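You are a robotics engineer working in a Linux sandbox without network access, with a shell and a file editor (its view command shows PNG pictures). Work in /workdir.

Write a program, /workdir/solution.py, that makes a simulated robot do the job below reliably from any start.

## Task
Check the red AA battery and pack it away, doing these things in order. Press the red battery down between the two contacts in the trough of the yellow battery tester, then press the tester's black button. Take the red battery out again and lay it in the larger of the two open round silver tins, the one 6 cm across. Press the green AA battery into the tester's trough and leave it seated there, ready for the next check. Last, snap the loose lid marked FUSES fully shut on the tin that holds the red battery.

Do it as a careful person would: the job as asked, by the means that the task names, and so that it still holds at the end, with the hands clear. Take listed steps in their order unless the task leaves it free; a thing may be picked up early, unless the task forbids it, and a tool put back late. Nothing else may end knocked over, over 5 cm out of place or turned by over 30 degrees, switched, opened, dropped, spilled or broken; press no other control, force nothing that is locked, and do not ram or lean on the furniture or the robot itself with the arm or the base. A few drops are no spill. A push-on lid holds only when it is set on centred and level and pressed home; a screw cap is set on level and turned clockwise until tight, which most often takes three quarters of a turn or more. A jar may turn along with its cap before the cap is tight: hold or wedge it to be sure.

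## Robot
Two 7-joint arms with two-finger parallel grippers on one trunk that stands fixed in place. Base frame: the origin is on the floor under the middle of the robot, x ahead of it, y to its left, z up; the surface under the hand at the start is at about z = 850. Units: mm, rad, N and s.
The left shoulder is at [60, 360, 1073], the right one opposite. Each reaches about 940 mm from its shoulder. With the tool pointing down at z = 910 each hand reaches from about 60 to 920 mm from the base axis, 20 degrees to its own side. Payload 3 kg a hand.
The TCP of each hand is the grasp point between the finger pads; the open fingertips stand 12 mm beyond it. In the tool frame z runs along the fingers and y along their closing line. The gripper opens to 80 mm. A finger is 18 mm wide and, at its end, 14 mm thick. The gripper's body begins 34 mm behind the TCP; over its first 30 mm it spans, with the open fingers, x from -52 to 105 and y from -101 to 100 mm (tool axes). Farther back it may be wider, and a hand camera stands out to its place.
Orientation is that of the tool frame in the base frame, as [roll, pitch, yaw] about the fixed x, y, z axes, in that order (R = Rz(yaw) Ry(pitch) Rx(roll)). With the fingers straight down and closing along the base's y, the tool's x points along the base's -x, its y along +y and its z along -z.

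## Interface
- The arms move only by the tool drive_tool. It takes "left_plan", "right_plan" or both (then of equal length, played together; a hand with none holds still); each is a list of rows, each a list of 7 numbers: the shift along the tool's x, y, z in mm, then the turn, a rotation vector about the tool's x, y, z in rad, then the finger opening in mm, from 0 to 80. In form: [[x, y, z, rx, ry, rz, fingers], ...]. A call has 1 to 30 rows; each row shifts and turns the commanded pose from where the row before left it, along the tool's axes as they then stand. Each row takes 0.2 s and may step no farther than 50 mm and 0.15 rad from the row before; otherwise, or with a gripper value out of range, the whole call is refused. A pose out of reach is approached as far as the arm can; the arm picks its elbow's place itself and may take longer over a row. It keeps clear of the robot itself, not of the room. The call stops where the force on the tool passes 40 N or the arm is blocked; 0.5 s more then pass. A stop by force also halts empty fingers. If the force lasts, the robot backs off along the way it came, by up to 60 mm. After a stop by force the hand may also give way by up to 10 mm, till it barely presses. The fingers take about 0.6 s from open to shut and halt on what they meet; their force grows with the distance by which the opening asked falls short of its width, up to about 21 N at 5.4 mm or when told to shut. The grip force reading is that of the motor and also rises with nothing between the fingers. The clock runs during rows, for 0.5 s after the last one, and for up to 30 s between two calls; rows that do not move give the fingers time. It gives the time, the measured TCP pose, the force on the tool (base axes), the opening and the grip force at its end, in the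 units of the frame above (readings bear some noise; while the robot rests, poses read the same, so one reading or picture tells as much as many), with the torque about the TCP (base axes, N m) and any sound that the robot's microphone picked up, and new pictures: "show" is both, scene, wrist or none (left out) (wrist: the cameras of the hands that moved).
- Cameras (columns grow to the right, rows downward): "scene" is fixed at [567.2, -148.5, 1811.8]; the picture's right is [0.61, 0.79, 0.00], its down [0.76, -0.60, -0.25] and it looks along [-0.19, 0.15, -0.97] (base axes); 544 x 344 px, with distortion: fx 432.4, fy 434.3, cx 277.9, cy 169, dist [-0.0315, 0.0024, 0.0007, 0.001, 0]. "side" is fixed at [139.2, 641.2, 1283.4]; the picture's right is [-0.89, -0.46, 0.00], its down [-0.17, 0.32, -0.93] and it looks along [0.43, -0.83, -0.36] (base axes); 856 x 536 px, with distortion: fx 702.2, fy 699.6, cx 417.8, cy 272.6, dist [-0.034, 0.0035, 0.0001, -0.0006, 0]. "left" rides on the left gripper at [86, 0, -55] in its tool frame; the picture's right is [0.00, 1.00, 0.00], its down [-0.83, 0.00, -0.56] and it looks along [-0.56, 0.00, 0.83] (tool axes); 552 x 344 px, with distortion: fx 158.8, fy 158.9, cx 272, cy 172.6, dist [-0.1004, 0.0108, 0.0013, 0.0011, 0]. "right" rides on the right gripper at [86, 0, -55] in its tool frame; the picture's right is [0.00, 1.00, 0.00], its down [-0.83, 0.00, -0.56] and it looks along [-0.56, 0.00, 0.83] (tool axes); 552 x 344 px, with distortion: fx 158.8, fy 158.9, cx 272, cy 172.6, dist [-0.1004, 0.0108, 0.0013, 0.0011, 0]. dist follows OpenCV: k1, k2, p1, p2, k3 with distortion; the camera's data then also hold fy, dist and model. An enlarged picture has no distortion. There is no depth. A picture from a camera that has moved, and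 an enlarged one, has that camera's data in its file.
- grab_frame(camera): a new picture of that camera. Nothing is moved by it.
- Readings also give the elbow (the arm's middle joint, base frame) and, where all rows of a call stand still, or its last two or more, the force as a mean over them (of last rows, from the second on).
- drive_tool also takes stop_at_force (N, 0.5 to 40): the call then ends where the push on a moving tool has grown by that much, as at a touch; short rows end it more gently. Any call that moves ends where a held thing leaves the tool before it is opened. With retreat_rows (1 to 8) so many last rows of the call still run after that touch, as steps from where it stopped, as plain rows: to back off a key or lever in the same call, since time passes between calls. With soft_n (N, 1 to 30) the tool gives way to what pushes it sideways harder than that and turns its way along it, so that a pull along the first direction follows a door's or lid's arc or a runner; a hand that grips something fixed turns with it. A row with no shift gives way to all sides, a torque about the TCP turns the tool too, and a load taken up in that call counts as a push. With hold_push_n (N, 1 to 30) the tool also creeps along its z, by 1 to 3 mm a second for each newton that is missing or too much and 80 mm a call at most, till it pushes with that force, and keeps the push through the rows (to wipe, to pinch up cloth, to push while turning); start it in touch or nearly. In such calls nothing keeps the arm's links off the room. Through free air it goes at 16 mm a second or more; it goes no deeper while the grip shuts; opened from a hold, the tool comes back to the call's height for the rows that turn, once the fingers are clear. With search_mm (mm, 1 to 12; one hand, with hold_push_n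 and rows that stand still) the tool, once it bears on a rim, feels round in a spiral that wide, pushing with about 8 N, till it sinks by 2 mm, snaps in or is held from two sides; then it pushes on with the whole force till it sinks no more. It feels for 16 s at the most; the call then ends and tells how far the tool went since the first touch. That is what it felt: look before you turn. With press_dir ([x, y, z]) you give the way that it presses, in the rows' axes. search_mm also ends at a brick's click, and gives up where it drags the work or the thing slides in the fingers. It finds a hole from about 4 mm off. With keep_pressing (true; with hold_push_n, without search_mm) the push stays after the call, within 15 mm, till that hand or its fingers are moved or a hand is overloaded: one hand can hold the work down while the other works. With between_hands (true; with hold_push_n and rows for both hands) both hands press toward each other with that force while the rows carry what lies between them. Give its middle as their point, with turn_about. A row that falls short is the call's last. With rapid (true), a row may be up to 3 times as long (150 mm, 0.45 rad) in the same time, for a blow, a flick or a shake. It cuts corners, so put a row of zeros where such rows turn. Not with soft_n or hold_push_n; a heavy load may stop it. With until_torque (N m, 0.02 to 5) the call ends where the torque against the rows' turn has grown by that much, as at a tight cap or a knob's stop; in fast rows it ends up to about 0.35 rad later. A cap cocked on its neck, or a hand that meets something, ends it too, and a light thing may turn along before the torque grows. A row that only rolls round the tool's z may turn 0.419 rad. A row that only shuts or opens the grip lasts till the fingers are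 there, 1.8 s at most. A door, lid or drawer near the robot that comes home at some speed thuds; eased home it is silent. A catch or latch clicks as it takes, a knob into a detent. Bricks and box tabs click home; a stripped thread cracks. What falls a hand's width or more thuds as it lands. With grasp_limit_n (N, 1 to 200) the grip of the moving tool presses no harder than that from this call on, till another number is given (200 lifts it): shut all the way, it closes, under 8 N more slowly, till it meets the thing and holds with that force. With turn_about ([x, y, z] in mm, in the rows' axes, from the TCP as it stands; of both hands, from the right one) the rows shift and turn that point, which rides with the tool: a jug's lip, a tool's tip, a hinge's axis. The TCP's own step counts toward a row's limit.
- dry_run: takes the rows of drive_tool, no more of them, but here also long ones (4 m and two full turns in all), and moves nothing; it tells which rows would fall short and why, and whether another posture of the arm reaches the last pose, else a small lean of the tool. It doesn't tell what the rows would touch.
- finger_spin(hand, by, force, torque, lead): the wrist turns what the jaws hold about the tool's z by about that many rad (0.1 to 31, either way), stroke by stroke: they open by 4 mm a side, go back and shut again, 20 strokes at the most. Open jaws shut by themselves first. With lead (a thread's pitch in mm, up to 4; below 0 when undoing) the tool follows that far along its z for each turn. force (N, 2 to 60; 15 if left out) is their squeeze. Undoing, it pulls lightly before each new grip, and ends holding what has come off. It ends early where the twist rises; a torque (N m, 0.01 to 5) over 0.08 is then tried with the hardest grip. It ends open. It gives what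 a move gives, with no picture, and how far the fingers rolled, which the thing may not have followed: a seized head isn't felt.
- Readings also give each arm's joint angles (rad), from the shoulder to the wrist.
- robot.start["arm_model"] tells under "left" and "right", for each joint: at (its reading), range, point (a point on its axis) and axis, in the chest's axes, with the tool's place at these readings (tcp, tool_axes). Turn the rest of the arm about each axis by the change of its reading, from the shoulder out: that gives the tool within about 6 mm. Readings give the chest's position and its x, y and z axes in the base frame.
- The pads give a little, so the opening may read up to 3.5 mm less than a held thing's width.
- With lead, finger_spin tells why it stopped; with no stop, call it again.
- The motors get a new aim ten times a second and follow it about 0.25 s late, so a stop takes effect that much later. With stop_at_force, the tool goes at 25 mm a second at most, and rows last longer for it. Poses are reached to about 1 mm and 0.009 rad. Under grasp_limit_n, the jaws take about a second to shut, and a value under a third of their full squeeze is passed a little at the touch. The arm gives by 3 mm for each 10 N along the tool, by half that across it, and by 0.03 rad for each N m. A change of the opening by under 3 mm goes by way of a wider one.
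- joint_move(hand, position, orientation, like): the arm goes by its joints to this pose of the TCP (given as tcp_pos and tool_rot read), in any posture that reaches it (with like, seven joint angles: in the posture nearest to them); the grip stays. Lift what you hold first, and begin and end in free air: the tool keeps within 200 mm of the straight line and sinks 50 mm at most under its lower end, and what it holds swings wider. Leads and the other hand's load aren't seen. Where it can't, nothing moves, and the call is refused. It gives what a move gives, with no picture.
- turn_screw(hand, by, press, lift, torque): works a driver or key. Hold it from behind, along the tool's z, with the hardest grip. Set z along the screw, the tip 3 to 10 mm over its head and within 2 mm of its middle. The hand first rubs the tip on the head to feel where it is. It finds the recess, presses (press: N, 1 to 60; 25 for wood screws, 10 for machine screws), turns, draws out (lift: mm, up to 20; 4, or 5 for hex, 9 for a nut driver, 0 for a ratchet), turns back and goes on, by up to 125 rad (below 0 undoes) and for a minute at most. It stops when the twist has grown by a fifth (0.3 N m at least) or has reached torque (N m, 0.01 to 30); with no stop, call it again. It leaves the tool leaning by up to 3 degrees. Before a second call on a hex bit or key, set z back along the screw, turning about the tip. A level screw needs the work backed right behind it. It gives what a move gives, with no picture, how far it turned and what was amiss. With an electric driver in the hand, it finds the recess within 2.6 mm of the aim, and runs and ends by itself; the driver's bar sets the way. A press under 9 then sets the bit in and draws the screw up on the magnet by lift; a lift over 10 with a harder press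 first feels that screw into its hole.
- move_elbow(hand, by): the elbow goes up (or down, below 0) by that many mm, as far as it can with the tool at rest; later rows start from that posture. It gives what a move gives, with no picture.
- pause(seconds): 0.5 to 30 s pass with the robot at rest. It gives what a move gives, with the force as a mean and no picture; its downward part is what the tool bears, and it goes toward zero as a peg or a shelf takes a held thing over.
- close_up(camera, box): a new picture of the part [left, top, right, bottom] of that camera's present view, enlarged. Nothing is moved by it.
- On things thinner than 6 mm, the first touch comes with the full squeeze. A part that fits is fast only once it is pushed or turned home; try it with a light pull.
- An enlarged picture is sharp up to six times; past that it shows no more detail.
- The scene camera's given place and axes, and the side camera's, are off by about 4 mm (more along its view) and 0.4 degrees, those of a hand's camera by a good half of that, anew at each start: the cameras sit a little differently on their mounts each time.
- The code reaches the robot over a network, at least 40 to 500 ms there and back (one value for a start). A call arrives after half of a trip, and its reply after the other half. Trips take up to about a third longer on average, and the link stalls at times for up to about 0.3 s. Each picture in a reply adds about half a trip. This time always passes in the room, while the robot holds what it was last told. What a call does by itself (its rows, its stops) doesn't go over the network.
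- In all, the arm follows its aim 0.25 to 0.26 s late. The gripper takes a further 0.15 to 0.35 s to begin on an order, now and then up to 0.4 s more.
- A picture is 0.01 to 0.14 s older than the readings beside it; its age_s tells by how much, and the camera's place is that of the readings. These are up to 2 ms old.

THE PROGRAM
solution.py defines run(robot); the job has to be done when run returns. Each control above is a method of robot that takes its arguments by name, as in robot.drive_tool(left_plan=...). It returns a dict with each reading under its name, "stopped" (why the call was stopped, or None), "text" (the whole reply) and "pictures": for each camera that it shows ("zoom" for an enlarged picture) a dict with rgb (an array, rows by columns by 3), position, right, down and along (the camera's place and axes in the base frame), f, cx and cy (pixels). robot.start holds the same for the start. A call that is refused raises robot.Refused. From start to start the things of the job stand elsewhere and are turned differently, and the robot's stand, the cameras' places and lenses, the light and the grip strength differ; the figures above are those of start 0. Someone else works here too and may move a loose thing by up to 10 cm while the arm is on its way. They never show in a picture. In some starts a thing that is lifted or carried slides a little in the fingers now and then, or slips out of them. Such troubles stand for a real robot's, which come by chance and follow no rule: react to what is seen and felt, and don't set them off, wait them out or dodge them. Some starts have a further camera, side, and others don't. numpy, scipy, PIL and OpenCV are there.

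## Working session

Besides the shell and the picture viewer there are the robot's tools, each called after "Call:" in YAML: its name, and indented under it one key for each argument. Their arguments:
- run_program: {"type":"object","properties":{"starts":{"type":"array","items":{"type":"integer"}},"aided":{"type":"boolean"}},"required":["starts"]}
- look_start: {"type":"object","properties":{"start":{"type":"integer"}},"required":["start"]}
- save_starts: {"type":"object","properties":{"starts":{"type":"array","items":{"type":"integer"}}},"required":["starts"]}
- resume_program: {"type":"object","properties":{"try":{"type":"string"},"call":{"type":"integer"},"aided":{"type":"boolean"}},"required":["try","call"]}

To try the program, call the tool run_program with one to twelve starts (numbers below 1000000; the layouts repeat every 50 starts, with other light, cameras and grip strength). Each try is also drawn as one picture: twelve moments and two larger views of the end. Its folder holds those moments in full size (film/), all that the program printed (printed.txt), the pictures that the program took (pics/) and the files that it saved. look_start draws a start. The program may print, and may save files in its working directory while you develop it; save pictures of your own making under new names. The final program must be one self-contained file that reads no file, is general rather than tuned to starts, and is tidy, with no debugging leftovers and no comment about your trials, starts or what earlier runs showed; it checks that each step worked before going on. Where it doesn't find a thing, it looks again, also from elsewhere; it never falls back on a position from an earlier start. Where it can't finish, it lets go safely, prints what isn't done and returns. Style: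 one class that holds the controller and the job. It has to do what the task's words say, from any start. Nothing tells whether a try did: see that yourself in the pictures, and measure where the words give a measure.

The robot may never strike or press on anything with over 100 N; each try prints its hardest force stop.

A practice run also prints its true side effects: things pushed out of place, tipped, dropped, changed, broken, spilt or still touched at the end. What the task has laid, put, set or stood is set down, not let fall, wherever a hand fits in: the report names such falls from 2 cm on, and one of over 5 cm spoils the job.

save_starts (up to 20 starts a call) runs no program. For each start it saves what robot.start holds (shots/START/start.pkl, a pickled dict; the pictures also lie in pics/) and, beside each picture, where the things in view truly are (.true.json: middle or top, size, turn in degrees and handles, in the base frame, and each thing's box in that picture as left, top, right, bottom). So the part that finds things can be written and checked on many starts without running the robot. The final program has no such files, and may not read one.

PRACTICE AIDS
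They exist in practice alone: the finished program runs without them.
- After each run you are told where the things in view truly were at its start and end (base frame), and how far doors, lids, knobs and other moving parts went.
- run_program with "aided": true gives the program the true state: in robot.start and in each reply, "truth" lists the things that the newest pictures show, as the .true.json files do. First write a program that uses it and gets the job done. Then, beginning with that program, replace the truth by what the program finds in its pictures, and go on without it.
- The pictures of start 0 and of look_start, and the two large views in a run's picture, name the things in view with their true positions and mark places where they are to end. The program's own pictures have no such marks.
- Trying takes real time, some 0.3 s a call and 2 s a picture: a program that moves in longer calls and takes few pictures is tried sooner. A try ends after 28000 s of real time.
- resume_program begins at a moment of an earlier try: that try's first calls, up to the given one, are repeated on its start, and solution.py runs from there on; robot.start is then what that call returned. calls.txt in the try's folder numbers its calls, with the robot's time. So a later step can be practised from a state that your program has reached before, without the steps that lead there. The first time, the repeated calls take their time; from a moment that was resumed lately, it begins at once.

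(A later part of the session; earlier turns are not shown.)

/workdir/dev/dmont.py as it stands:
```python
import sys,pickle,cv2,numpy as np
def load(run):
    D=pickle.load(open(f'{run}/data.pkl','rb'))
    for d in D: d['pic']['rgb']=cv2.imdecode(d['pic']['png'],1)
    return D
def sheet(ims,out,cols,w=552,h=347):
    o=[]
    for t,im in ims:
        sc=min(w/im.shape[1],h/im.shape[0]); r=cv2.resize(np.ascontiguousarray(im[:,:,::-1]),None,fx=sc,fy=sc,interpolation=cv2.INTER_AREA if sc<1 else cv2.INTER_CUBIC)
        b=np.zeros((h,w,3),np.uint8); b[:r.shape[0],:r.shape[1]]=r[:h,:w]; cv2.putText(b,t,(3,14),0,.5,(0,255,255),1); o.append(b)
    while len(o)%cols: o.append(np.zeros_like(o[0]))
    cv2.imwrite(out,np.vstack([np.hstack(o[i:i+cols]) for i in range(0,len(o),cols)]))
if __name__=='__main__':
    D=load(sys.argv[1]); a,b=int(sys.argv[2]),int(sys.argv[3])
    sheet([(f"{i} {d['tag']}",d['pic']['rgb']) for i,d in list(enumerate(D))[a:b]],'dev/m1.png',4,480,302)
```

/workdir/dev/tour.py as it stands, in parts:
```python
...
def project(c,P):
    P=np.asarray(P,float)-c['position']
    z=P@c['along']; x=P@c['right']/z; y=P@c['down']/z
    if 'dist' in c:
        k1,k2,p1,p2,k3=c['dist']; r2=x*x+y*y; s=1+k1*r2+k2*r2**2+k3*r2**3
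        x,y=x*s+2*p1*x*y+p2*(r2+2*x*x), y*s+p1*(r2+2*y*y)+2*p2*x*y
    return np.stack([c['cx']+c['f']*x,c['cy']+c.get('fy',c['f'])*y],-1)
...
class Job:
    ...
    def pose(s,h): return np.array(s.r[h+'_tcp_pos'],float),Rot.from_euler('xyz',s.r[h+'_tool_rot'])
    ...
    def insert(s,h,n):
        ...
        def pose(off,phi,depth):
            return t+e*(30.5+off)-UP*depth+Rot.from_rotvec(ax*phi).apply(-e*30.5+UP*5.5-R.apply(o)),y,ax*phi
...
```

```bash
cd /workdir && for s in 3 4 6 15 22 27; do echo "== $s"; grep -E "inhand|moved|LOST|!!|heard|STOP" runs/015_start$s/log.txt | sed 's/  inhand //; s/\[8[0-9][0-9].0, [0-9.]*\]//' | cut -c1-110 | tr '\n' '|' ; echo; done
```

```text
== 3
red gripped [0.6 0.4 7.7] -90.0 1  w 13.5|red lifted [0.3 0.5 7.4] -90.0 1  w 13.5|red over trough [ 0.2 -0.3  7.4] -90.0 15  w 13.5|red low [-0.  -0.   6.9] -90.0 15  w 13.5|!! short 2.7 0.005 ["left joints allow a turn about the tool's z of: [2.967, -3.665]"] 44.5 [660.2  70.2 906.1|    heard: click, click|!! short 5.0 0.005 ["left joints allow a turn about the tool's z of: [2.967, -3.316]"] 51.8 [713.4  39.5 906.9|red out [-1.1 -0.  12.1] -90.0 12  w 12.9|red near tin [-0.9  0.3 12.3] -151.0 28  w 12.9|red over tin [-0.8  0.8 12.1] -151.0 28  w 12.9|green gripped [-0.5 -0.1  7.8] 30.0 1  w 13.2|green lifted [-0.7 -0.1  7.8] 30.0 1  w 13.2|green over trough [-0.  -0.2  7.6] 90.0 18  w 13.2|green low [-0.3  0.   7.5] 90.0 18  w 13.2|lid gripped [0.1 0.3 8.6] -90.0 0  w 61.8|lid lifted [-0.1  0.2  8.9] -90.0 0  w 61.8|lid near tin [ 0.3 -0.7  8.8] -90.0 0  w 61.8|lid over tin [0.5 0.3 8.9] -90.0 10  w 61.8|    heard: snap|!! short 15.9 0.003 ["right joints allow a turn about the tool's z of: [1.745, -4.538]"] 152.9 [722.8 -70.8 89|!! short 4.2 0.004 ["right joints allow a turn about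 the tool's z of: [3.142, -4.538]"] 157.8 [ 433.7 -399.4 1|
== 4
red gripped [-0.3  0.5  7.7] 6.0 1  w 13.2|red lifted [-0.8 -0.3  7.8] 6.0 1  w 13.2|red over trough [-0.3  0.2  7.2] -90.0 18  w 13.2|red low [-0.8 -0.2  7.5] -90.0 18  w 13.2|    heard: click, click|!! short 4.8 0.004 ["left joints allow a turn about the tool's z of: [3.142, -3.665]"] 50.9 [615.5  39.7 907.1|!! short 2.9 0.005 ["left joints allow a turn about the tool's z of: [4.538, -3.142]"] 54.4 [ 430.1  400.6 108|red out [-0.2  0.1 12.1] -90.0 14  w 12.9|red near tin [-0.1 -0.  12.7] -151.0 3  w 12.9|red over tin [ 0.2 -0.1 12.1] -151.0 3  w 12.9|green gripped [0.3 0.  8.4] -178.0 1  w 13.4|green lifted [0.7 0.  8.6] -178.0 1  w 13.3|green over trough [ 0.7 -0.4  8. ] -90.0 16  w 13.3|green low [0.5 0.1 8.6] -90.0 16  w 13.3|lid gripped [ 0.  -0.4  8.8] -90.0 0  w 62.2|lid lifted [-0.   0.1  8.9] -90.0 0  w 62.2|lid near tin [0.5 0.4 8.7] -90.0 0  w 62.2|lid over tin [-0.3  0.2  8.8] -90.0 10  w 62.2|    heard: snap|!! short 13.1 0.003 ["right joints allow a turn about the tool's z of: [1.571, -4.712]"] 150.1 [615.  -38.1 90|
== 6
red gripped [-1.   0.3  7.7] 87.0 1  w 13.5|red lifted [-1.2  0.5  7.4] 87.0 1  w 13.5|red over trough [-0.4 -0.2  7.1] 90.0 16  w 13.5|red low [-0.7 -0.1  7.6] 90.0 16  w 13.5|    heard: click, click|!! short 5.3 0.002 ["left joints allow a turn about the tool's z of: [2.967, -3.316]"] 45.6 [666.2 -10.  906.6|!! short 4.3 0.002 ["left joints allow a turn about the tool's z of: [4.538, -3.142]"] 49.0 [ 429.9  396.9 109|!! short 3.0 0.003 ["right joints allow a turn about the tool's z of: [1.92, -4.712]"] 54.2 [675.9  -9.7 936.9|red out [ 1.2  0.6 12.6] 90.0 38  w 12.8|red near tin [ 0.   0.5 14. ] 29.0 51  w 12.8|   STOP stopped in row 4 (right hand): the held thing left the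 tool; the commanded pose is now the measured on|!! stop stopped in row 4 (right hand): the held thing left the tool; the commanded pose is now the measured on|red over tin [-8.6 11.9 28.4] 18.0 134  w 0.0|green gripped [-0.8 -0.4  8.1] -74.0 1  w 13.2|green lifted [-1.2  0.1  7.9] -74.0 1  w 13.2|green over trough [-1.1 -0.1  9.5] -90.0 18  w 12.9|green low [-0.5 -0.1  8.9] -90.0 18  w 12.9|lid gripped [ 0.  -0.   9.4] -90.0 0  w 62.5|lid lifted [0.2 0.2 9.4] -90.0 0  w 62.5|lid near tin [-0.3  0.3  9.8] -90.0 0  w 62.5|lid over tin [-0.3 -0.2  9.9] -90.0 10  w 62.5|    heard: snap|!! short 11.0 0.006 ["right joints allow a turn about the tool's z of: [1.745, -4.712]"] 134.9 [ 569.4 -158.9 |
== 15
red gripped [0.1 0.1 8.9] -179.0 1  w 12.7|red lifted [0.1 0.3 8.6] -179.0 1  w 12.7|red over trough [0.3 0.1 8.8] 90.0 16  w 12.7|red low [-0.1 -0.2  8.9] 90.0 16  w 12.7|    heard: click, click|!! short 3.9 0.004 ["left joints allow a turn about the tool's z of: [2.967, -3.316]"] 44.3 [715.1  39.1 907.8|!! short 4.1 0.003 ["left joints allow a turn about the tool's z of: [4.538, -3.142]"] 47.7 [ 430.8  399.9 108|!! short 2.5 0.001 ["right joints allow a turn about the tool's z of: [1.571, -4.014]"] 50.2 [ 541.2 -148.8 10|red out [-0.1  0.1 12.6] 90.0 12  w 12.9|red near tin [-0.4 -0.  12.5] 29.0 5  w 12.9|red over tin [-0.1  0.5 12.3] 29.0 5  w 12.9|green gripped [0.1 0.1 7.5] 87.0 2  w 13.3|green lifted [-0.3  0.1  6.9] 87.0 2  w 13.3|!! short 2.5 0.004 ["right joints allow a turn about the tool's z of: [3.316, -3.316]"] 96.1 [661.   67.8 907.|green over trough [-0.2 -0.2  9.9] 90.0 17  w 12.8|green low [-0.7  0.4  9.5] 90.0 17  w 12.8|lid gripped [-1.1  0.5  8.1] -90.0 0  w 62.1|lid lifted [-1.3 -0.5  8.2] -90.0 0  w 62.1|!! short 3.0 0.004 ["right joints allow a turn about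 the tool's z of: [2.094, -4.189]"] 118.8 [ 694.8 -316.2  |lid near tin [-1.2  0.2  8.1] -90.0 0  w 62.1|lid over tin [-1.4  0.5  8.4] -90.0 10  w 62.1|    heard: snap|!! short 13.7 0.004 ["right joints allow a turn about the tool's z of: [2.094, -4.363]"] 137.4 [ 661.  -316.2 |!! short 3.3 0.002 ["right joints allow a turn about the tool's z of: [3.142, -4.538]"] 141.3 [ 430.1 -402.1 1|
== 22
!! short 3.5 0.002 ["right joints allow a turn about the tool's z of: [3.142, -4.538]"] 3.0 [ 430.1 -402.  108|red gripped [ 0.1 -0.1  8.9] 63.0 1  w 12.9|red lifted [ 0.9 -0.3  8.3] 63.0 1  w 12.9|red over trough [ 0.4 -0.1  9.1] 90.0 17  w 12.9|red low [0.8 0.2 9.2] 90.0 17  w 12.9|!! short 2.5 0.003 ["left joints allow a turn about the tool's z of: [2.967, -3.316]"] 48.3 [714.5 -11.1 893. |    heard: click, click|!! short 5.6 0.003 ["left joints allow a turn about the tool's z of: [2.967, -3.316]"] 54.2 [715.5 -10.8 906.1|!! short 2.9 0.003 ["left joints allow a turn about the tool's z of: [4.538, -3.142]"] 58.1 [ 429.9  401.7 109|!! short 3.4 0.001 ["right joints allow a turn about the tool's z of: [1.571, -4.014]"] 61.0 [ 537.9 -149.6 10|!! short 3.5 0.003 ["right joints allow a turn about the tool's z of: [2.269, -3.665]"] 68.0 [ 690.5   -0.9 10|!! short 2.5 0.003 ["right joints allow a turn about the tool's z of: [4.014, -2.094]"] 71.9 [659.4  15.9 952.|red out [-1.2  0.2 12.5] 90.0 13  w 12.9|red near tin [-1.1  0.2 12. ] 29.0 4  w 12.9|red over tin [-0.8 -0.2 11.7] 29.0 4  w 12.9|!! short 3.2 0.004 ["right joints allow a turn about the tool's z of: [3.665, -2.618]"] 105.7 [565.9 -61.4 907|green gripped [1.3 0.5 8.6] 120.0 1  w 13.2|green lifted [ 1.2 -0.1  8.8] 120.0 1  w 13.2|green over trough [ 2.  -0.5  8.2] 90.0 15  w 13.2|green low [ 1.6 -0.4  7.9] 90.0 15  w 13.2|lid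 gripped [-0.4 -0.4  8.5] -90.0 0  w 62.4|lid lifted [0.2 0.3 8.1] -90.0 0  w 62.4|!! short 2.8 0.003 ["right joints allow a turn about the tool's z of: [1.745, -4.712]"] 139.8 [ 571.3 -164.4  |lid near tin [-0.7  0.4  8.3] -90.0 0  w 62.4|lid over tin [-0.7 -0.3  8.8] -90.0 10  w 62.4|!! short 2.5 0.003 ["right joints allow a turn about the tool's z of: [1.571, -4.712]"] 152.3 [ 536.5 -167.7  |    heard: snap|!! short 10.1 0.006 ["right joints allow a turn about the tool's z of: [1.745, -4.712]"] 160.9 [ 540.2 -170.4 |!! short 4.4 0.002 ["right joints allow a turn about the tool's z of: [3.142, -4.538]"] 165.2 [ 434.3 -399.6 1|
== 27
moved red [544. 270. 857.] [605. 289. 857.]|red gripped [0.1 0.  7.1] -157.0 3  w 13.0|red lifted [ 2.2  1.8 48.4] -159.0 35  w 0.1|   STOP stopped in row 1 (left hand): the held thing left the tool; the commanded pose is now the measured one|!! stop stopped in row 1 (left hand): the held thing left the tool; the commanded pose is now the measured one|!! short 272.7 1.981 ["left joints allow a turn about the tool's z of: [4.887, -1.571]", 'stopped in row 1 (le|red over trough [ 1.9  2.3 48.2] -159.0 35  w 0.1|LOST red|red gripped [1.3 0.2 8.5] -159.0 36  w 13.1|red lifted [ 1.2 -0.1  7.8] -159.0 36  w 13.1|red over trough [0.8 0.1 9.1] 90.0 20  w 13.1|red low [0.6 0.6 8.7] 90.0 20  w 13.1|    heard: click, click|!! short 4.6 0.004 ["left joints allow a turn about the tool's z of: [3.142, -3.491]"] 64.4 [614.6 -10.8 907.1|red out [-0.8 -0.4 12.2] 90.0 18  w 13.0|red near tin [-0.6  0.  12.6] 29.0 34  w 13.0|red over tin [-0.5  0.7 12. ] 29.0 34  w 13.0|green gripped [-0.1  0.8  7.4] -90.0 1  w 13.6|green lifted [0.1 0.4 7.4] -90.0 1  w 13.6|green over trough [-0.1 -0.1  7.5] -90.0 15  w 13.6|green low [ 0.3 -0.1  6.7] -90.0 15  w 13.6|lid gripped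 [0.  0.3 9.1] -90.0 0  w 62.3|lid lifted [-0.3  0.5  9.4] -90.0 0  w 62.3|lid near tin [0.2 0.8 9.6] -90.0 0  w 62.3|lid over tin [-0.4  0.1  9.5] -90.0 10  w 62.4|    heard: snap|!! short 12.2 0.004 ["right joints allow a turn about the tool's z of: [2.269, -4.712]"] 164.1 [582.  -84.8 90|
```

```bash
cd /workdir && python3 - <<'E'
import sys; sys.path.insert(0,'dev')
from dmont import *
ims=[]
for s,tags in ((15,['green gripped','green lifted','green over trough','green low']),(6,['green gripped','green lifted','green over trough','green low']),(6,['red out','red near tin','red over tin','tin at release']),(27,['survey red','red hover','lid gripped','lid over tin']),(3,['survey green','survey fuse tin','survey fuse tin lid','survey silver disc tin'])):
    D=load(f'runs/015_start{s}')
    for t in tags:
        d=[d for d in D if d['tag']==t][0]; ims.append((f'{s} {t}',d['pic']['rgb']))
sheet(ims,'dev/m1.png',4,480,302)
E
grep -E "green|red (out|near)" runs/015_start15/log.txt runs/015_start6/log.txt | grep inhand
```

```text
runs/015_start15/log.txt:  inhand red out [-0.1  0.1 12.6] 90.0 12 [886.0, 903.0] w 12.9
runs/015_start15/log.txt:  inhand red near tin [-0.4 -0.  12.5] 29.0 5 [890.0, 906.0] w 12.9
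runs/015_start15/log.txt:  inhand green gripped [0.1 0.1 7.5] 87.0 2 [850.0, 865.0] w 13.3
runs/015_start15/log.txt:  inhand green lifted [-0.3  0.1  6.9] 87.0 2 [890.0, 905.0] w 13.3
runs/015_start15/log.txt:  inhand green over trough [-0.2 -0.2  9.9] 90.0 17 [889.0, 907.0] w 12.8
runs/015_start15/log.txt:  inhand green low [-0.7  0.4  9.5] 90.0 17 [874.0, 892.0] w 12.8
runs/015_start6/log.txt:  inhand red out [ 1.2  0.6 12.6] 90.0 38 [885.0, 905.0] w 12.8
runs/015_start6/log.txt:  inhand red near tin [ 0.   0.5 14. ] 29.0 51 [886.0, 907.0] w 12.8
runs/015_start6/log.txt:  inhand green gripped [-0.8 -0.4  8.1] -74.0 1 [850.0, 865.0] w 13.2
runs/015_start6/log.txt:  inhand green lifted [-1.2  0.1  7.9] -74.0 1 [889.0, 904.0] w 13.2
runs/015_start6/log.txt:  inhand green over trough [-1.1 -0.1  9.5] -90.0 18 [890.0, 908.0] w 12.9
runs/015_start6/log.txt:  inhand green low [-0.5 -0.1  8.9] -90.0 18 [873.0, 892.0] w 12.9
```

View /workdir/dev/m1.png

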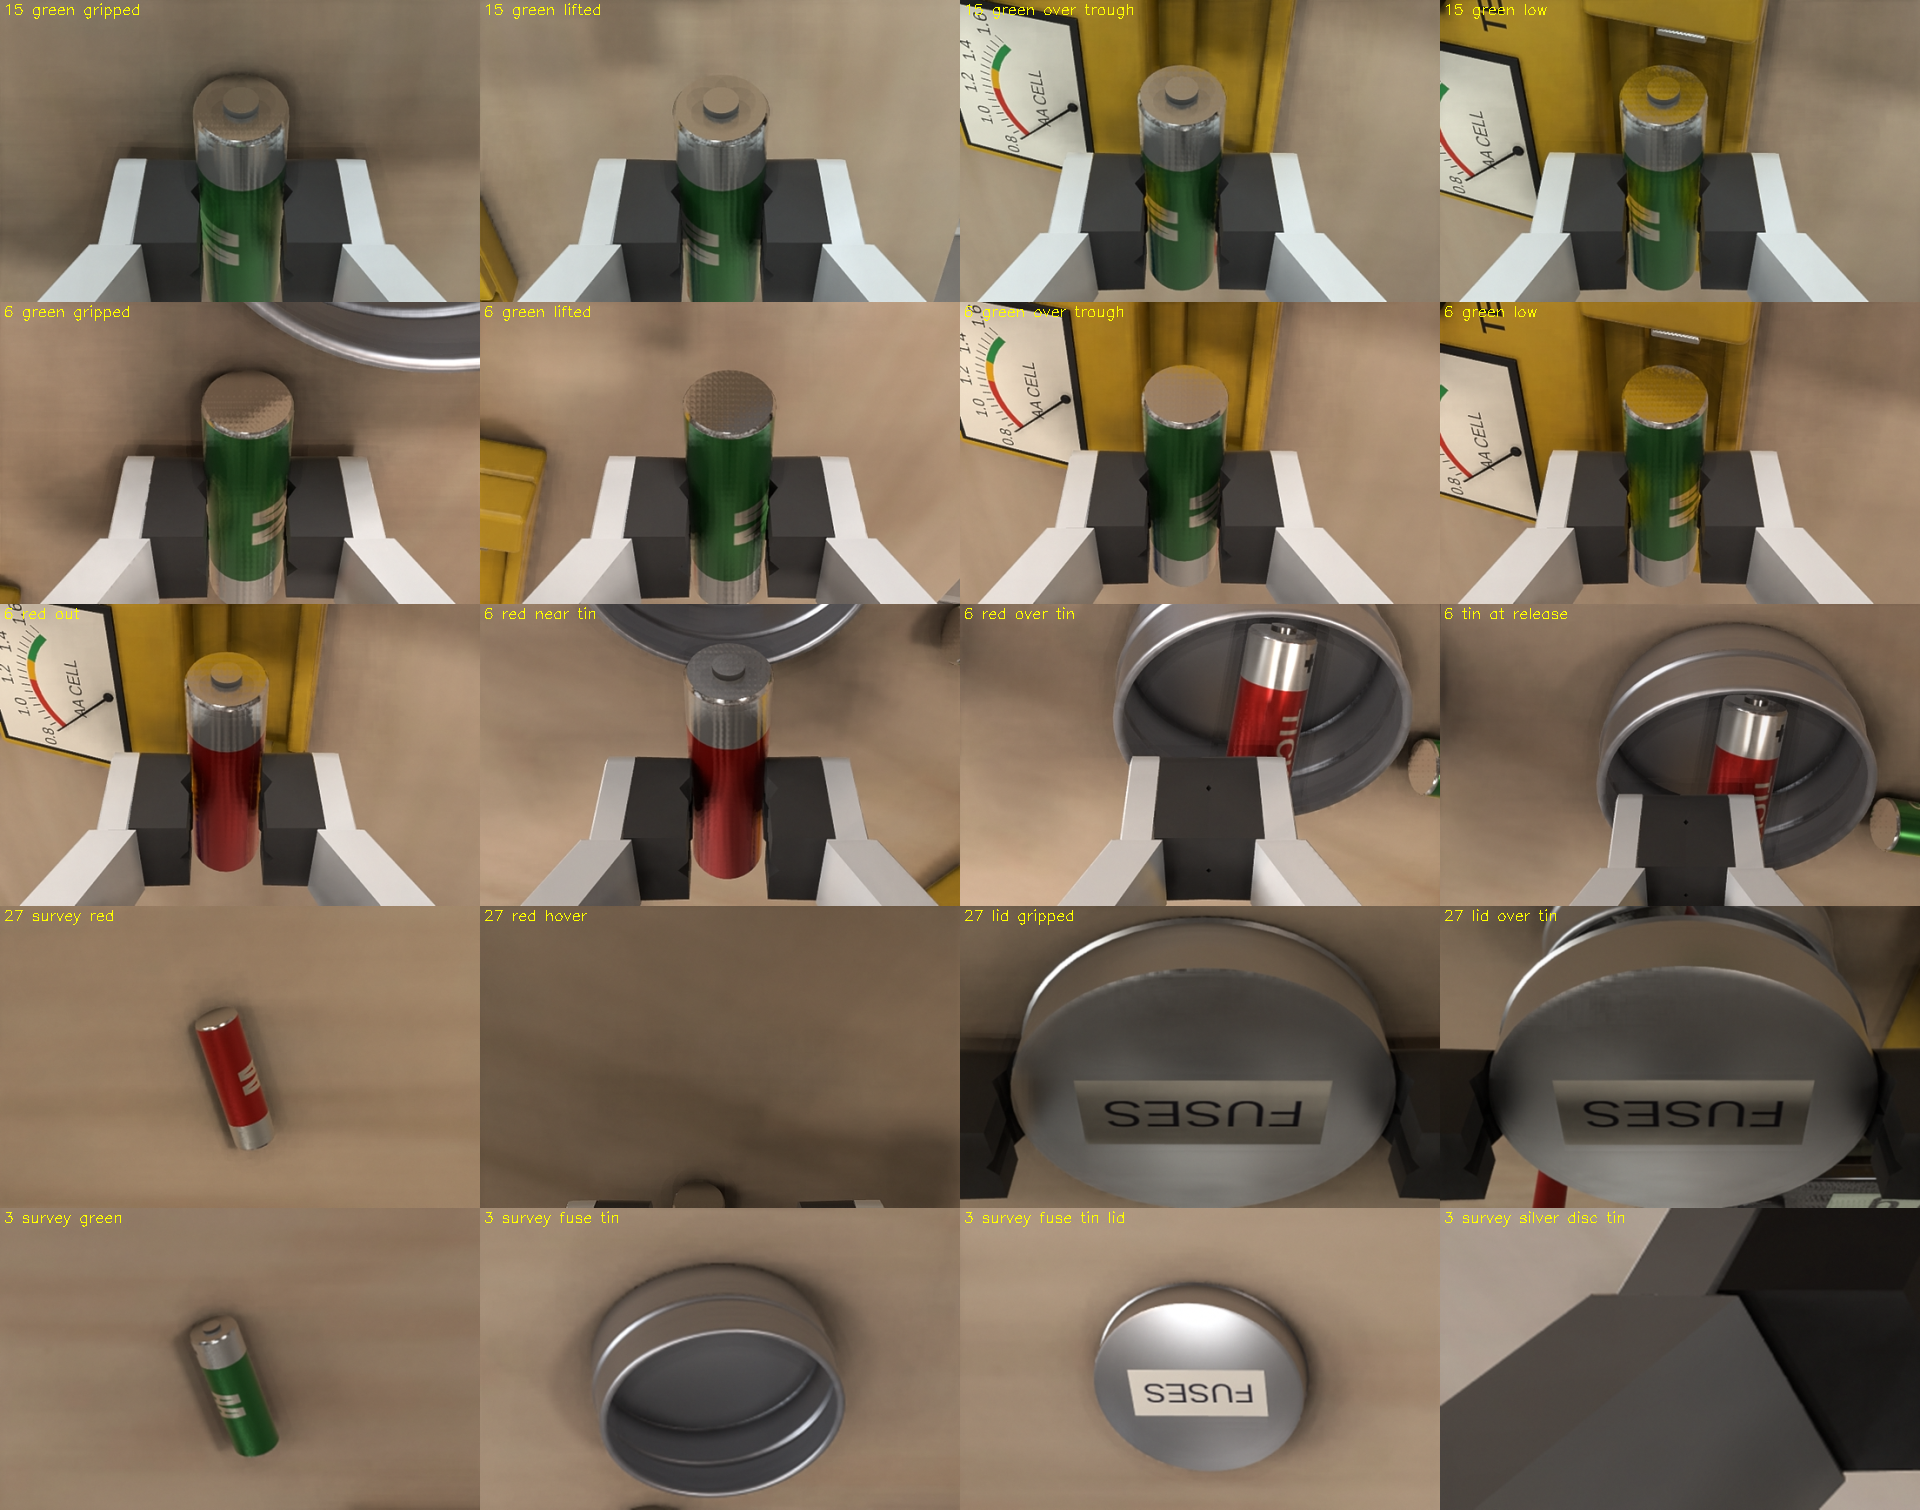

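```bash
cd /workdir && cat > dev/vis.py <<'E'
import cv2
import numpy as np
from scipy.ndimage import gaussian_filter1d, map_coordinates
from scipy.optimize import least_squares
from scipy.spatial.transform import Rotation

UP = np.array([0.0, 0.0, 1.0])
CELL_RADIUS = 7.25
SLEEVE_HALF = 19.0
FRAME_HALF = np.array([20.6, 27.6])
FRAME_BAND = 0.95


def heading(yaw):
    return np.array([np.cos(yaw), np.sin(yaw), 0.0])


def unit(vectors):
    return vectors / np.linalg.norm(vectors, axis=-1, keepdims=True)


def make_view(picture):
    return {
        "rgb": picture["rgb"].astype(np.float32),
        "eye": np.array(picture["position"], float),
        "axes": np.array([picture["right"], picture["down"], picture["along"]], float),
        "focal": np.array([picture["f"], picture.get("fy", picture["f"])]),
        "middle": np.array([picture["cx"], picture["cy"]]),
        "dist": picture.get("dist", [0.0] * 5),
    }


def remount(view, mount):
    axes = view["axes"]
    return {**view, "eye": view["eye"] + mount[:3] @ axes,
            "axes": Rotation.from_rotvec(mount[3:]).as_matrix() @ axes}


def project(view, points):
    local = (points - view["eye"]) @ view["axes"].T
    depth = np.maximum(local[..., 2], 1e-3)
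    x, y = local[..., 0] / depth, local[..., 1] / depth
    k1, k2, p1, p2, k3 = view["dist"]
    r2 = x * x + y * y
    gain = 1 + r2 * (k1 + r2 * (k2 + r2 * k3))
    bent = [x * gain + 2 * p1 * x * y + p2 * (r2 + 2 * x * x),
            y * gain + 2 * p2 * x * y + p1 * (r2 + 2 * y * y)]
    return view["middle"] + view["focal"] * np.stack(bent, -1)


def shade(view, name):
    red, green, blue = cv2.split(cv2.GaussianBlur(view["rgb"], (0, 0), 0.7) + 4)
    if name == "red":
        return (red - np.maximum(green, blue)) / (red + np.maximum(green, blue)) / 0.5
    if name == "green":
        return (green - np.maximum(red, blue)) / (green + np.maximum(red, blue)) / 0.4
    if name == "yellow":
        return (np.minimum(red, green) - blue) / (np.minimum(red, green) + blue) / 0.7
    if name == "silver":
        return (blue - red) / (blue + red) / 0.2
    return -red / np.percentile(red, 80) / 0.7


def sample(view, image, points):
    pixels = project(view, points)
    return map_coordinates(image, [pixels[..., 1], pixels[..., 0]], order=1, cval=np.nan)


def grid(centre, half, cell):
    steps = cell * np.arange(-round(half / cell), round(half / cell) + 1)
    return centre + np.stack(np.meshgrid(steps, steps, [0.0], indexing="ij"), -1)[:, :, 0]


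def ring_outline(centre, radius, normal=UP):
    first = unit(np.cross([0.0, 1.0, 0.0], normal))
    angles = np.linspace(0, 2 * np.pi, 120, endpoint=False)[:, None]
    outward = np.cos(angles) * first + np.sin(angles) * np.cross(normal, first)
    return centre + radius * outward, outward


def frame_outline(pose, half=FRAME_HALF):
    axes = [heading(pose[3]), heading(pose[3] + np.pi / 2)]
    points, outward = [], []
    for k in (0, 1):
        run = np.linspace(-1, 1, 16)[:, None] * (half[1 - k] - 3) * axes[1 - k]
        for side in (-1, 1):
            for edge in (-1, 1):
                points.append(pose[:3] + run + side * (half[k] + edge * FRAME_BAND) * axes[k])
                outward.append(np.tile(side * edge * axes[k], (len(run), 1)))
    return np.vstack(points), np.vstack(outward)


def sleeve_outline(centre, axis, eye, half=SLEEVE_HALF, radius=CELL_RADIUS):
    across = unit(np.cross(axis, eye - centre))
    facing = np.cross(across, axis)
    angles = np.linspace(-0.8, 0.8, 15)[:, None]
    arc = CELL_RADIUS * (np.cos(angles) * facing + np.sin(angles) * across)
    run = np.linspace(-1, 1, 15)[:, None] * (half - 2) * axis
    points = [centre + side * half * axis + arc for side in (-1, 1)]
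    points += [centre + side * radius * across + run for side in (-1, 1)]
    return np.vstack(points), np.repeat([-axis, axis, -across, across], 15, axis=0)


def match(view, image, outline, centre, half, yaws, cell=0.7):
    spots = grid(centre, half, cell)
    plan = cv2.GaussianBlur(sample(view, image, spots), (0, 0), 1.0)
    slopes = np.nan_to_num(np.array(np.gradient(plan), np.float32)) / cell
    slopes /= np.hypot(*slopes) + 0.08
    best, best_yaw = np.full(plan.shape, -1.0), np.zeros(plan.shape)
    for yaw in yaws:
        points, outward = outline(np.append(centre, yaw))
        rays = points - view["eye"]
        flat = view["eye"] + rays * (centre[2] - view["eye"][2]) / rays[:, 2:] - centre
        index = np.round(flat[:, :2] / cell).astype(int)
        size = np.abs(index).max()
        kernels = np.zeros((2 * size + 1, 2 * size + 1, 2), np.float32)
        np.add.at(kernels, tuple((index + size).T), -outward[:, :2] / len(points))
        score = sum(cv2.filter2D(slopes[k], -1, kernels[..., k], borderType=cv2.BORDER_CONSTANT) for k in (0, 1))
        best_yaw[score > best] = yaw
        best = np.maximum(best, score)
    return np.dstack([spots, best_yaw]), best


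def trace(view, image, points, outward, reach):
    step = 0.1
    offsets = np.arange(-reach - 1, reach + 1 + step / 2, step)
    profile = sample(view, image, points[:, None] + offsets[:, None] * outward[:, None])
    fall = np.nan_to_num(-gaussian_filter1d(profile, 2.0, axis=1, order=1, mode="nearest"))[:, 10:-10] / step
    peak = fall.argmax(1)
    rows, inner = np.arange(len(points)), np.clip(peak, 1, fall.shape[1] - 2)
    before, top, after = (fall[rows, inner + k] for k in (-1, 0, 1))
    fine = (after - before) / np.maximum(2 * (2 * top - before - after), 1e-6)
    found = points + (offsets[10 + inner] + step * np.clip(fine, -1, 1))[:, None] * outward
    return found, (peak == inner) & (top > 0.12)


def misfit(view, points, outward, found):
    rays = unit(found - view["eye"])
    gap = points - found
    ...
E
python3 - <<'E'
import sys; sys.path.insert(0,'/workdir/dev')
from dmont import *
D=load('/workdir/runs/015_start3')
for d in D[:8]: print(d['tag'],{k:v for k,v in d['pic'].items() if k not in('png','rgb')},d['tcp'],d['rot'])
E
```

```text
survey {'position': array([ 406.1,  221.4, 1242.7]), 'right': array([-1.3e-03,  1.0e+00, -4.0e-04]), 'down': array([0.8276, 0.0013, 0.5613]), 'along': array([ 5.613e-01,  4.000e-04, -8.276e-01]), 'f': 158.8, 'cx': 272.0, 'cy': 172.6, 'fy': 158.9, 'dist': array([-0.1004,  0.0108,  0.0013,  0.0011,  0.    ]), 'model': 'radial', 'age_s': 0.025} [491.5, 220.7, 1186.8] [3.141, 0.0, 3.142]
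survey cell tester {'position': array([ 406. ,  221.4, 1242.7]), 'right': array([-1.2e-03,  1.0e+00, -2.0e-04]), 'down': array([0.8277, 0.0011, 0.5612]), 'along': array([ 5.612e-01,  5.000e-04, -8.277e-01]), 'f': 1339.6, 'cx': 711.2, 'cy': 118.1, 'age_s': 0.034} [491.5, 220.7, 1186.8] [3.141, 0.0, 3.142]
survey red {'position': array([ 406. ,  221.3, 1242.7]), 'right': array([-1.1e-03,  1.0e+00, -1.0e-04]), 'down': array([0.8277, 0.0009, 0.5612]), 'along': array([ 5.612e-01,  6.000e-04, -8.277e-01]), 'f': 1656.4, 'cx': 360.1, 'cy': 269.0, 'age_s': 0.047} [491.5, 220.7, 1186.8] [3.141, 0.0, 3.142]
survey pick-up magnet {'position': array([ 406. ,  221.3, 1242.8]), 'right': array([-1.e-03,  1.e+00, -1.e-04]), 'down': array([8.276e-01, 8.000e-04, 5.613e-01]), 'along': array([ 5.613e-01,  5.000e-04, -8.276e-01]), 'f': 1920.1, 'cx': 1393.4, 'cy': -222.8, 'age_s': 0.033} [491.5, 220.7, 1186.8] [3.141, 0.0, 3.142]
park {'position': array([ 344.5, -399.8, 1143.7]), 'right': array([-1.4e-03,  1.0e+00,  2.0e-04]), 'down': array([0.8274, 0.0011, 0.5615]), 'along': array([ 0.5615,  0.0009, -0.8274]), 'f': 158.8, 'cx': 272.0, 'cy': 172.6, 'fy': 158.9, 'dist': array([-0.1004,  0.0108,  0.0013,  0.0011,  0.    ]), 'model': 'radial', 'age_s': 0.039} [429.6, -400.3, 1089.8] [3.142, 0.0, -3.141]
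calib {'position': array([630.4, 120.9, 971.2]), 'right': array([ 5.e-04,  1.e+00, -3.e-04]), 'down': array([ 0.6532, -0.    ,  0.7572]), 'along': array([ 7.572e-01, -6.000e-04, -6.532e-01]), 'f': 256.4, 'cx': 396.9, 'cy': 315.5, 'age_s': 0.039} [727.3, 120.2, 939.2] [3.142, 0.262, 3.14]
calib {'position': array([ 623.9,  171.4, 1089. ]), 'right': array([ 0.7058,  0.7084, -0.0008]), 'down': array([ 0.5876, -0.5848,  0.5592]), 'along': array([ 0.3957, -0.3952, -0.829 ]), 'f': 672.4, 'cx': 304.9, 'cy': 259.3, 'age_s': 0.045} [684.4, 110.5, 1032.9] [3.142, -0.002, 2.356]
calib {'position': array([732.1, 150.7, 994.2]), 'right': array([ 0.6295, -0.7646, -0.1386]), 'down': array([-0.4993, -0.5347,  0.6817]), 'along': array([-0.5954, -0.36  , -0.7183]), 'f': 292.8, 'cx': 124.7, 'cy': 307.2, 'age_s': 0.049} [656.7, 95.4, 953.2] [-3.002, 0.161, 0.708]
```

```bash
cd /workdir && python3 - <<'E'
t=open('dev/vis.py').read()
a=t.index("def ring_outline")
t=t[:a]+'''def ring_outline(centre, radius, normal=UP):
    first = unit(np.cross([0.0, 1.0, 0.0], normal))
    angles = np.linspace(0, 2 * np.pi, 120, endpoint=False)[:, None]
    outward = np.cos(angles) * first + np.sin(angles) * np.cross(normal, first)
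    return centre + radius * outward, outward, np.cross(normal, outward)


def frame_outline(pose, half=FRAME_HALF, band=FRAME_BAND):
    axes = [heading(pose[3]), heading(pose[3] + np.pi / 2)]
    points, outward = [], []
    for k in (0, 1):
        run = np.linspace(-1, 1, 16)[:, None] * (half[1 - k] - 3) * axes[1 - k]
        for side in (-1, 1):
            for edge in (-1, 1):
                points.append(pose[:3] + run + side * (half[k] + edge * band) * axes[k])
                outward.append(np.tile(side * edge * axes[k], (len(run), 1)))
    return np.vstack(points), np.vstack(outward), np.cross(UP, np.vstack(outward))


def sleeve_outline(centre, axis, eye, half=SLEEVE_HALF, radius=CELL_RADIUS):
    across = unit(np.cross(axis, eye - centre))
    angles = np.linspace(-0.8, 0.8, 15)[:, None]
    arc = np.cos(angles) * np.cross(across, axis) + np.sin(angles) * across
    run = np.linspace(-1, 1, 15)[:, None] * (half - 2) * axis
    points = [centre + side * half * axis + CELL_RADIUS * arc for side in (-1, 1)]
    points += [centre + side * radius * across + run for side in (-1, 1)]
    tangents = [np.cross(axis, arc)] * 2 + [np.tile(axis, (30, 1))]
    return np.vstack(points), np.repeat([-axis, axis, -across, across], 15, axis=0), np.vstack(tangents)


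def match(view, image, outline, centre, half, yaws, cell=0.7):
    spots = grid(centre, half, cell)
    plan = cv2.GaussianBlur(sample(view, image, spots), (0, 0), 1.0)
    slopes = np.nan_to_num(np.array(np.gradient(plan), np.float32)) / cell
    slopes /= np.hypot(*slopes) + 0.08
    best, best_yaw = np.full(plan.shape, -1.0), np.zeros(plan.shape)
    for yaw in yaws:
        points, outward, _ = outline(np.append(centre, yaw))
        rays = points - view["eye"]
        flat = view["eye"] + rays * (centre[2] - view["eye"][2]) / rays[:, 2:] - centre
        index = np.round(flat[:, :2] / cell).astype(int)
        size = np.abs(index).max()
        kernels = np.zeros((2, 2 * size + 1, 2 * size + 1), np.float32)
        score = 0
        for k in (0, 1):
            np.add.at(kernels[k], tuple((index + size).T), -outward[:, k] / len(points))
            score += cv2.filter2D(slopes[k].astype(np.float32), -1, kernels[k], borderType=cv2.BORDER_CONSTANT)
        best_yaw[score > best] = yaw
        best = np.maximum(best, score)
    return np.dstack([spots, best_yaw]), best


def trace(view, image, outline, reach):
    points, outward, tangents = outline
    step = 0.1
    offsets = np.arange(-reach - 1, reach + 1 + step / 2, step)
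    profile = sample(view, image, points[:, None] + offsets[:, None] * outward[:, None])
    fall = np.nan_to_num(-gaussian_filter1d(profile, 2.0, axis=1, order=1))[:, 10:-10] / step
    peak = fall.argmax(1)
    inner = np.clip(peak, 1, fall.shape[1] - 2)
    before, top, after = (fall[np.arange(len(points)), inner + k] for k in (-1, 0, 1))
    fine = np.clip((after - before) / np.maximum(2 * (2 * top - before - after), 1e-6), -1, 1)
    found = points + (offsets[10 + inner] + step * fine)[:, None] * outward
    planes = unit(np.cross(found - view["eye"], tangents)) @ view["axes"].T
    return planes, (peak == inner) & (top > 0.12)


def misfit(view, points, planes):
    return np.sum((points - view["eye"]) @ view["axes"].T * planes, axis=1)


def refine(view, image, outline, guess, spread, reaches=(2.0, 1.0)):
    guess, spread = np.array(guess, float), np.array(spread, float)
    change = np.zeros(len(guess))
    for reach in reaches:
        planes, seen = trace(view, image, outline(guess + change * spread), reach)

        def errors(change):
            gaps = misfit(view, outline(guess + change * spread)[0], planes)[seen] / 0.3
            return np.concatenate([np.sign(gaps) * np.sqrt(np.log1p(gaps ** 2)), change])

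        change = least_squares(errors, change, method="lm", diff_step=None).x
    values = guess + change * spread
    return values, seen & (np.abs(misfit(view, outline(values)[0], planes)) < 0.6), planes
'''
open('dev/vis.py','w').write(t)
E
cat > dev/t_cal.py <<'E'
import sys,glob,time; sys.path.insert(0,'dev')
from vis import *
from dmont import *
np.set_printoptions(precision=2,suppress=True,linewidth=200)
def draw(view,pts,ok=None):
    im=view['rgb'].astype(np.uint8).copy()
    for i,(u,v) in enumerate(project(view,pts)):
        cv2.circle(im,(int(u*8),int(v*8)),10,(0,255,0) if ok is None or ok[i] else (255,0,255),-1,cv2.LINE_AA,3)
    return im
def calib(D,h,free=False,ims=None):
    obs=[]
    for d in D:
        if d['tag']=='calib' and d['hand']==h:
            v=make_view(d['pic']); im=shade(v,'dark'); T=np.array(d['truth']['cell tester trough']['top'])
            P,S=match(v,im,frame_outline,T+[55,10,12],50,np.radians(np.arange(-9,10,1.5)))
            g=P.reshape(-1,4)[S.argmax()]
            p,ok,pl=refine(v,im,frame_outline,g,[3,3,3,.05],(1.5,1.))
            if ims is not None: ims.append(('%.2f %.2f'%(S.max(),ok.mean()),draw(v,frame_outline(p)[0],ok)))
            obs.append((v,pl,ok,p))
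    def err(x):
        pts=frame_outline(x[6:10],FRAME_HALF+x[10:12]*free,FRAME_BAND+x[12]*free)[0]
        return np.concatenate([misfit(remount(v,x[:6]),pts,pl)[ok]/.3 for v,pl,ok,p in obs]+[x[:6]/[3,3,3,.006,.006,.006],x[10:]])
    x0=np.r_[np.zeros(6),obs[0][3],0,0,0]
    r=least_squares(err,x0,x_scale=[1,1,1,.01,.01,.01,1,1,1,.02,1,1,1],loss='soft_l1')
    return r.x,np.sqrt(np.mean(r.fun**2))*.3,T
if __name__=='__main__':
    ims=[]
    for run in sorted(glob.glob('runs/01[35]*')):
        D=load(run)
        for h in('left','right'):
            x,rms,T=calib(D,h,int(sys.argv[1]),ims)
            print(run,h,x[:3],np.degrees(x[3:6]),x[6:9]-T,round(np.degrees(x[9]),2),x[10:],round(rms,3))
    sheet(ims[::4][:8]+ims[2::4][8:],'dev/m1.png',4,480,302)
E
time python3 dev/t_cal.py 1
```

```text
runs/013_start1 left [-0.59  2.67  1.57] [ 0.01 -0.23 -0.05] [53.96 11.23 14.75] 0.12 [-0.58 -0.57  0.02] 0.138
runs/013_start1 right [-0.55 -1.8   1.05] [ 0.23 -0.15  0.12] [53.23 10.89 12.14] -0.18 [-0.53 -0.5  -0.05] 0.131
runs/013_start2 left [-0.76 -1.06 -0.35] [-0.21 -0.27  0.44] [54.29 12.37 13.69] 0.21 [-0.59 -0.59 -0.03] 0.14
runs/013_start2 right [1.42 1.7  3.48] [-0.23  0.27 -0.34] [53.35 11.85 13.57] -0.59 [-0.69 -0.7  -0.  ] 0.145
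runs/015_start15 left [-0.45  0.81 -1.4 ] [-0.09 -0.11 -0.  ] [53.64 12.34 13.82] 0.08 [-0.61 -0.64 -0.02] 0.134
runs/015_start15 right [-0.09 -1.88  1.9 ] [ 0.06 -0.03  0.03] [53.5  11.43 11.44] -0.18 [-0.58 -0.59 -0.02] 0.143
runs/015_start22 left [0.23 0.16 0.31] [-0.08 -0.48  0.25] [54.77 12.11 14.15] 0.38 [-0.5  -0.5  -0.01] 0.152
runs/015_start22 right [1.15 0.55 3.85] [-0.01  0.09 -0.12] [54.13 11.61 12.51] -0.14 [-0.49 -0.43  0.02] 0.143
runs/015_start27 left [-0.13 -2.56 -1.65] [-0.04  0.09 -0.11] [53.64 12.09 13.32] -0.1 [-0.49 -0.5   0.03] 0.15
runs/015_start27 right [0.2  1.79 1.94] [-0.17  0.04  0.07] [53.44 12.28 12.7 ] 0.08 [-0.64 -0.64 -0.07] 0.125
runs/015_start3 left [ 0.83 -0.03  1.42] [ 0.03  0.08 -0.21] [54.05 12.46 13.32] 0.13 [-0.48 -0.45  0.  ] 0.147
runs/015_start3 right [ 3.22 -1.67  0.16] [-0.34  0.45  0.01] [53.71 12.3  12.63] -0.11 [-0.65 -0.68 -0.04] 0.136
runs/015_start4 left [ -0.36 -40.82  36.14] [ 2.57 -0.9  -1.68] [ 51.94  19.63 -35.79] -1.03 [-0.56 -0.7  -0.01] 0.958
runs/015_start4 right [-0.59  0.56  4.07] [-0.07  0.18 -0.11] [53.76 11.78 12.86] 0.03 [-0.63 -0.63 -0.02] 0.142
runs/015_start6 left [ 0.39  0.32 -1.75] [-0.09  0.1  -0.04] [54.01 12.56 13.56] -0.08 [-0.57 -0.57 -0.01] 0.137
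runs/015_start6 right [-0.72 -0.96 -0.58] [-0.16 -0.16  0.19] [53.85 11.81 12.09] 0.11 [-0.66 -0.71 -0.02] 0.137
real	0m8.185s
user	0m6.683s
sys	0m0.328s
```

```bash
cd /workdir && python3 - <<'E'
import sys; sys.path.insert(0,'dev')
from t_cal import *
ims=[]
D=load('runs/015_start4'); calib(D,'left',1,ims)
D=load('runs/015_start3'); calib(D,'right',1,ims)
sheet(ims[:6],'dev/m1.png',3,640,402)
for d in D:
    if d['tag']=='calib':
        v=make_view(d['pic']); im=shade(v,'dark'); T=np.array(d['truth']['cell tester trough']['top'])
        P,S=match(v,im,frame_outline,T+[55,10,12],50,np.radians(np.arange(-9,10,1.5)))
        p,ok,pl=refine(v,im,frame_outline,P.reshape(-1,4)[S.argmax()],[3,3,3,.05],(1.5,1.))
        pts,out,tan=frame_outline(p); sg=np.sign(np.sum(out@v['axes'].T*pl,1))
        r=-(misfit(v,pts,pl)*sg).reshape(8,16); print(d['hand'],r.mean(1),r.std(1).mean().round(3),v['eye']-p[:3])
E
```

```text
left [ 0.26  0.21 -0.05 -0.09 -0.13 -0.13  0.06  0.06] 0.07 [-85.19  39.86  96.58]
left [ 0.25  0.02 -0.01 -0.21 -0.18 -0.04  0.06  0.21] 0.022 [-91.88  90.4  216.67]
left [ 0.01 -0.13  0.09 -0.04 -0.23 -0.04  0.06  0.23] 0.026 [ 16.9   68.46 120.46]
left [ 0.32  0.04 -0.01 -0.25 -0.21 -0.04  0.07  0.34] 0.032 [-65.13  83.88 113.45]
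right [ 0.29  0.16 -0.04 -0.07 -0.01  0.   -0.17 -0.14] 0.035 [-88.61 -41.28  93.32]
right [ 0.2  -0.01  0.01 -0.33  0.01  0.13 -0.26 -0.04] 0.023 [-94.76 -95.84 216.72]
right [-0.03 -0.2   0.03 -0.08  0.04  0.17 -0.23 -0.04] 0.035 [ 17.39 -77.67 122.31]
right [ 0.26 -0.    0.03 -0.36  0.04  0.29 -0.23  0.  ] 0.034 [-66.77 -92.49 113.47]
```

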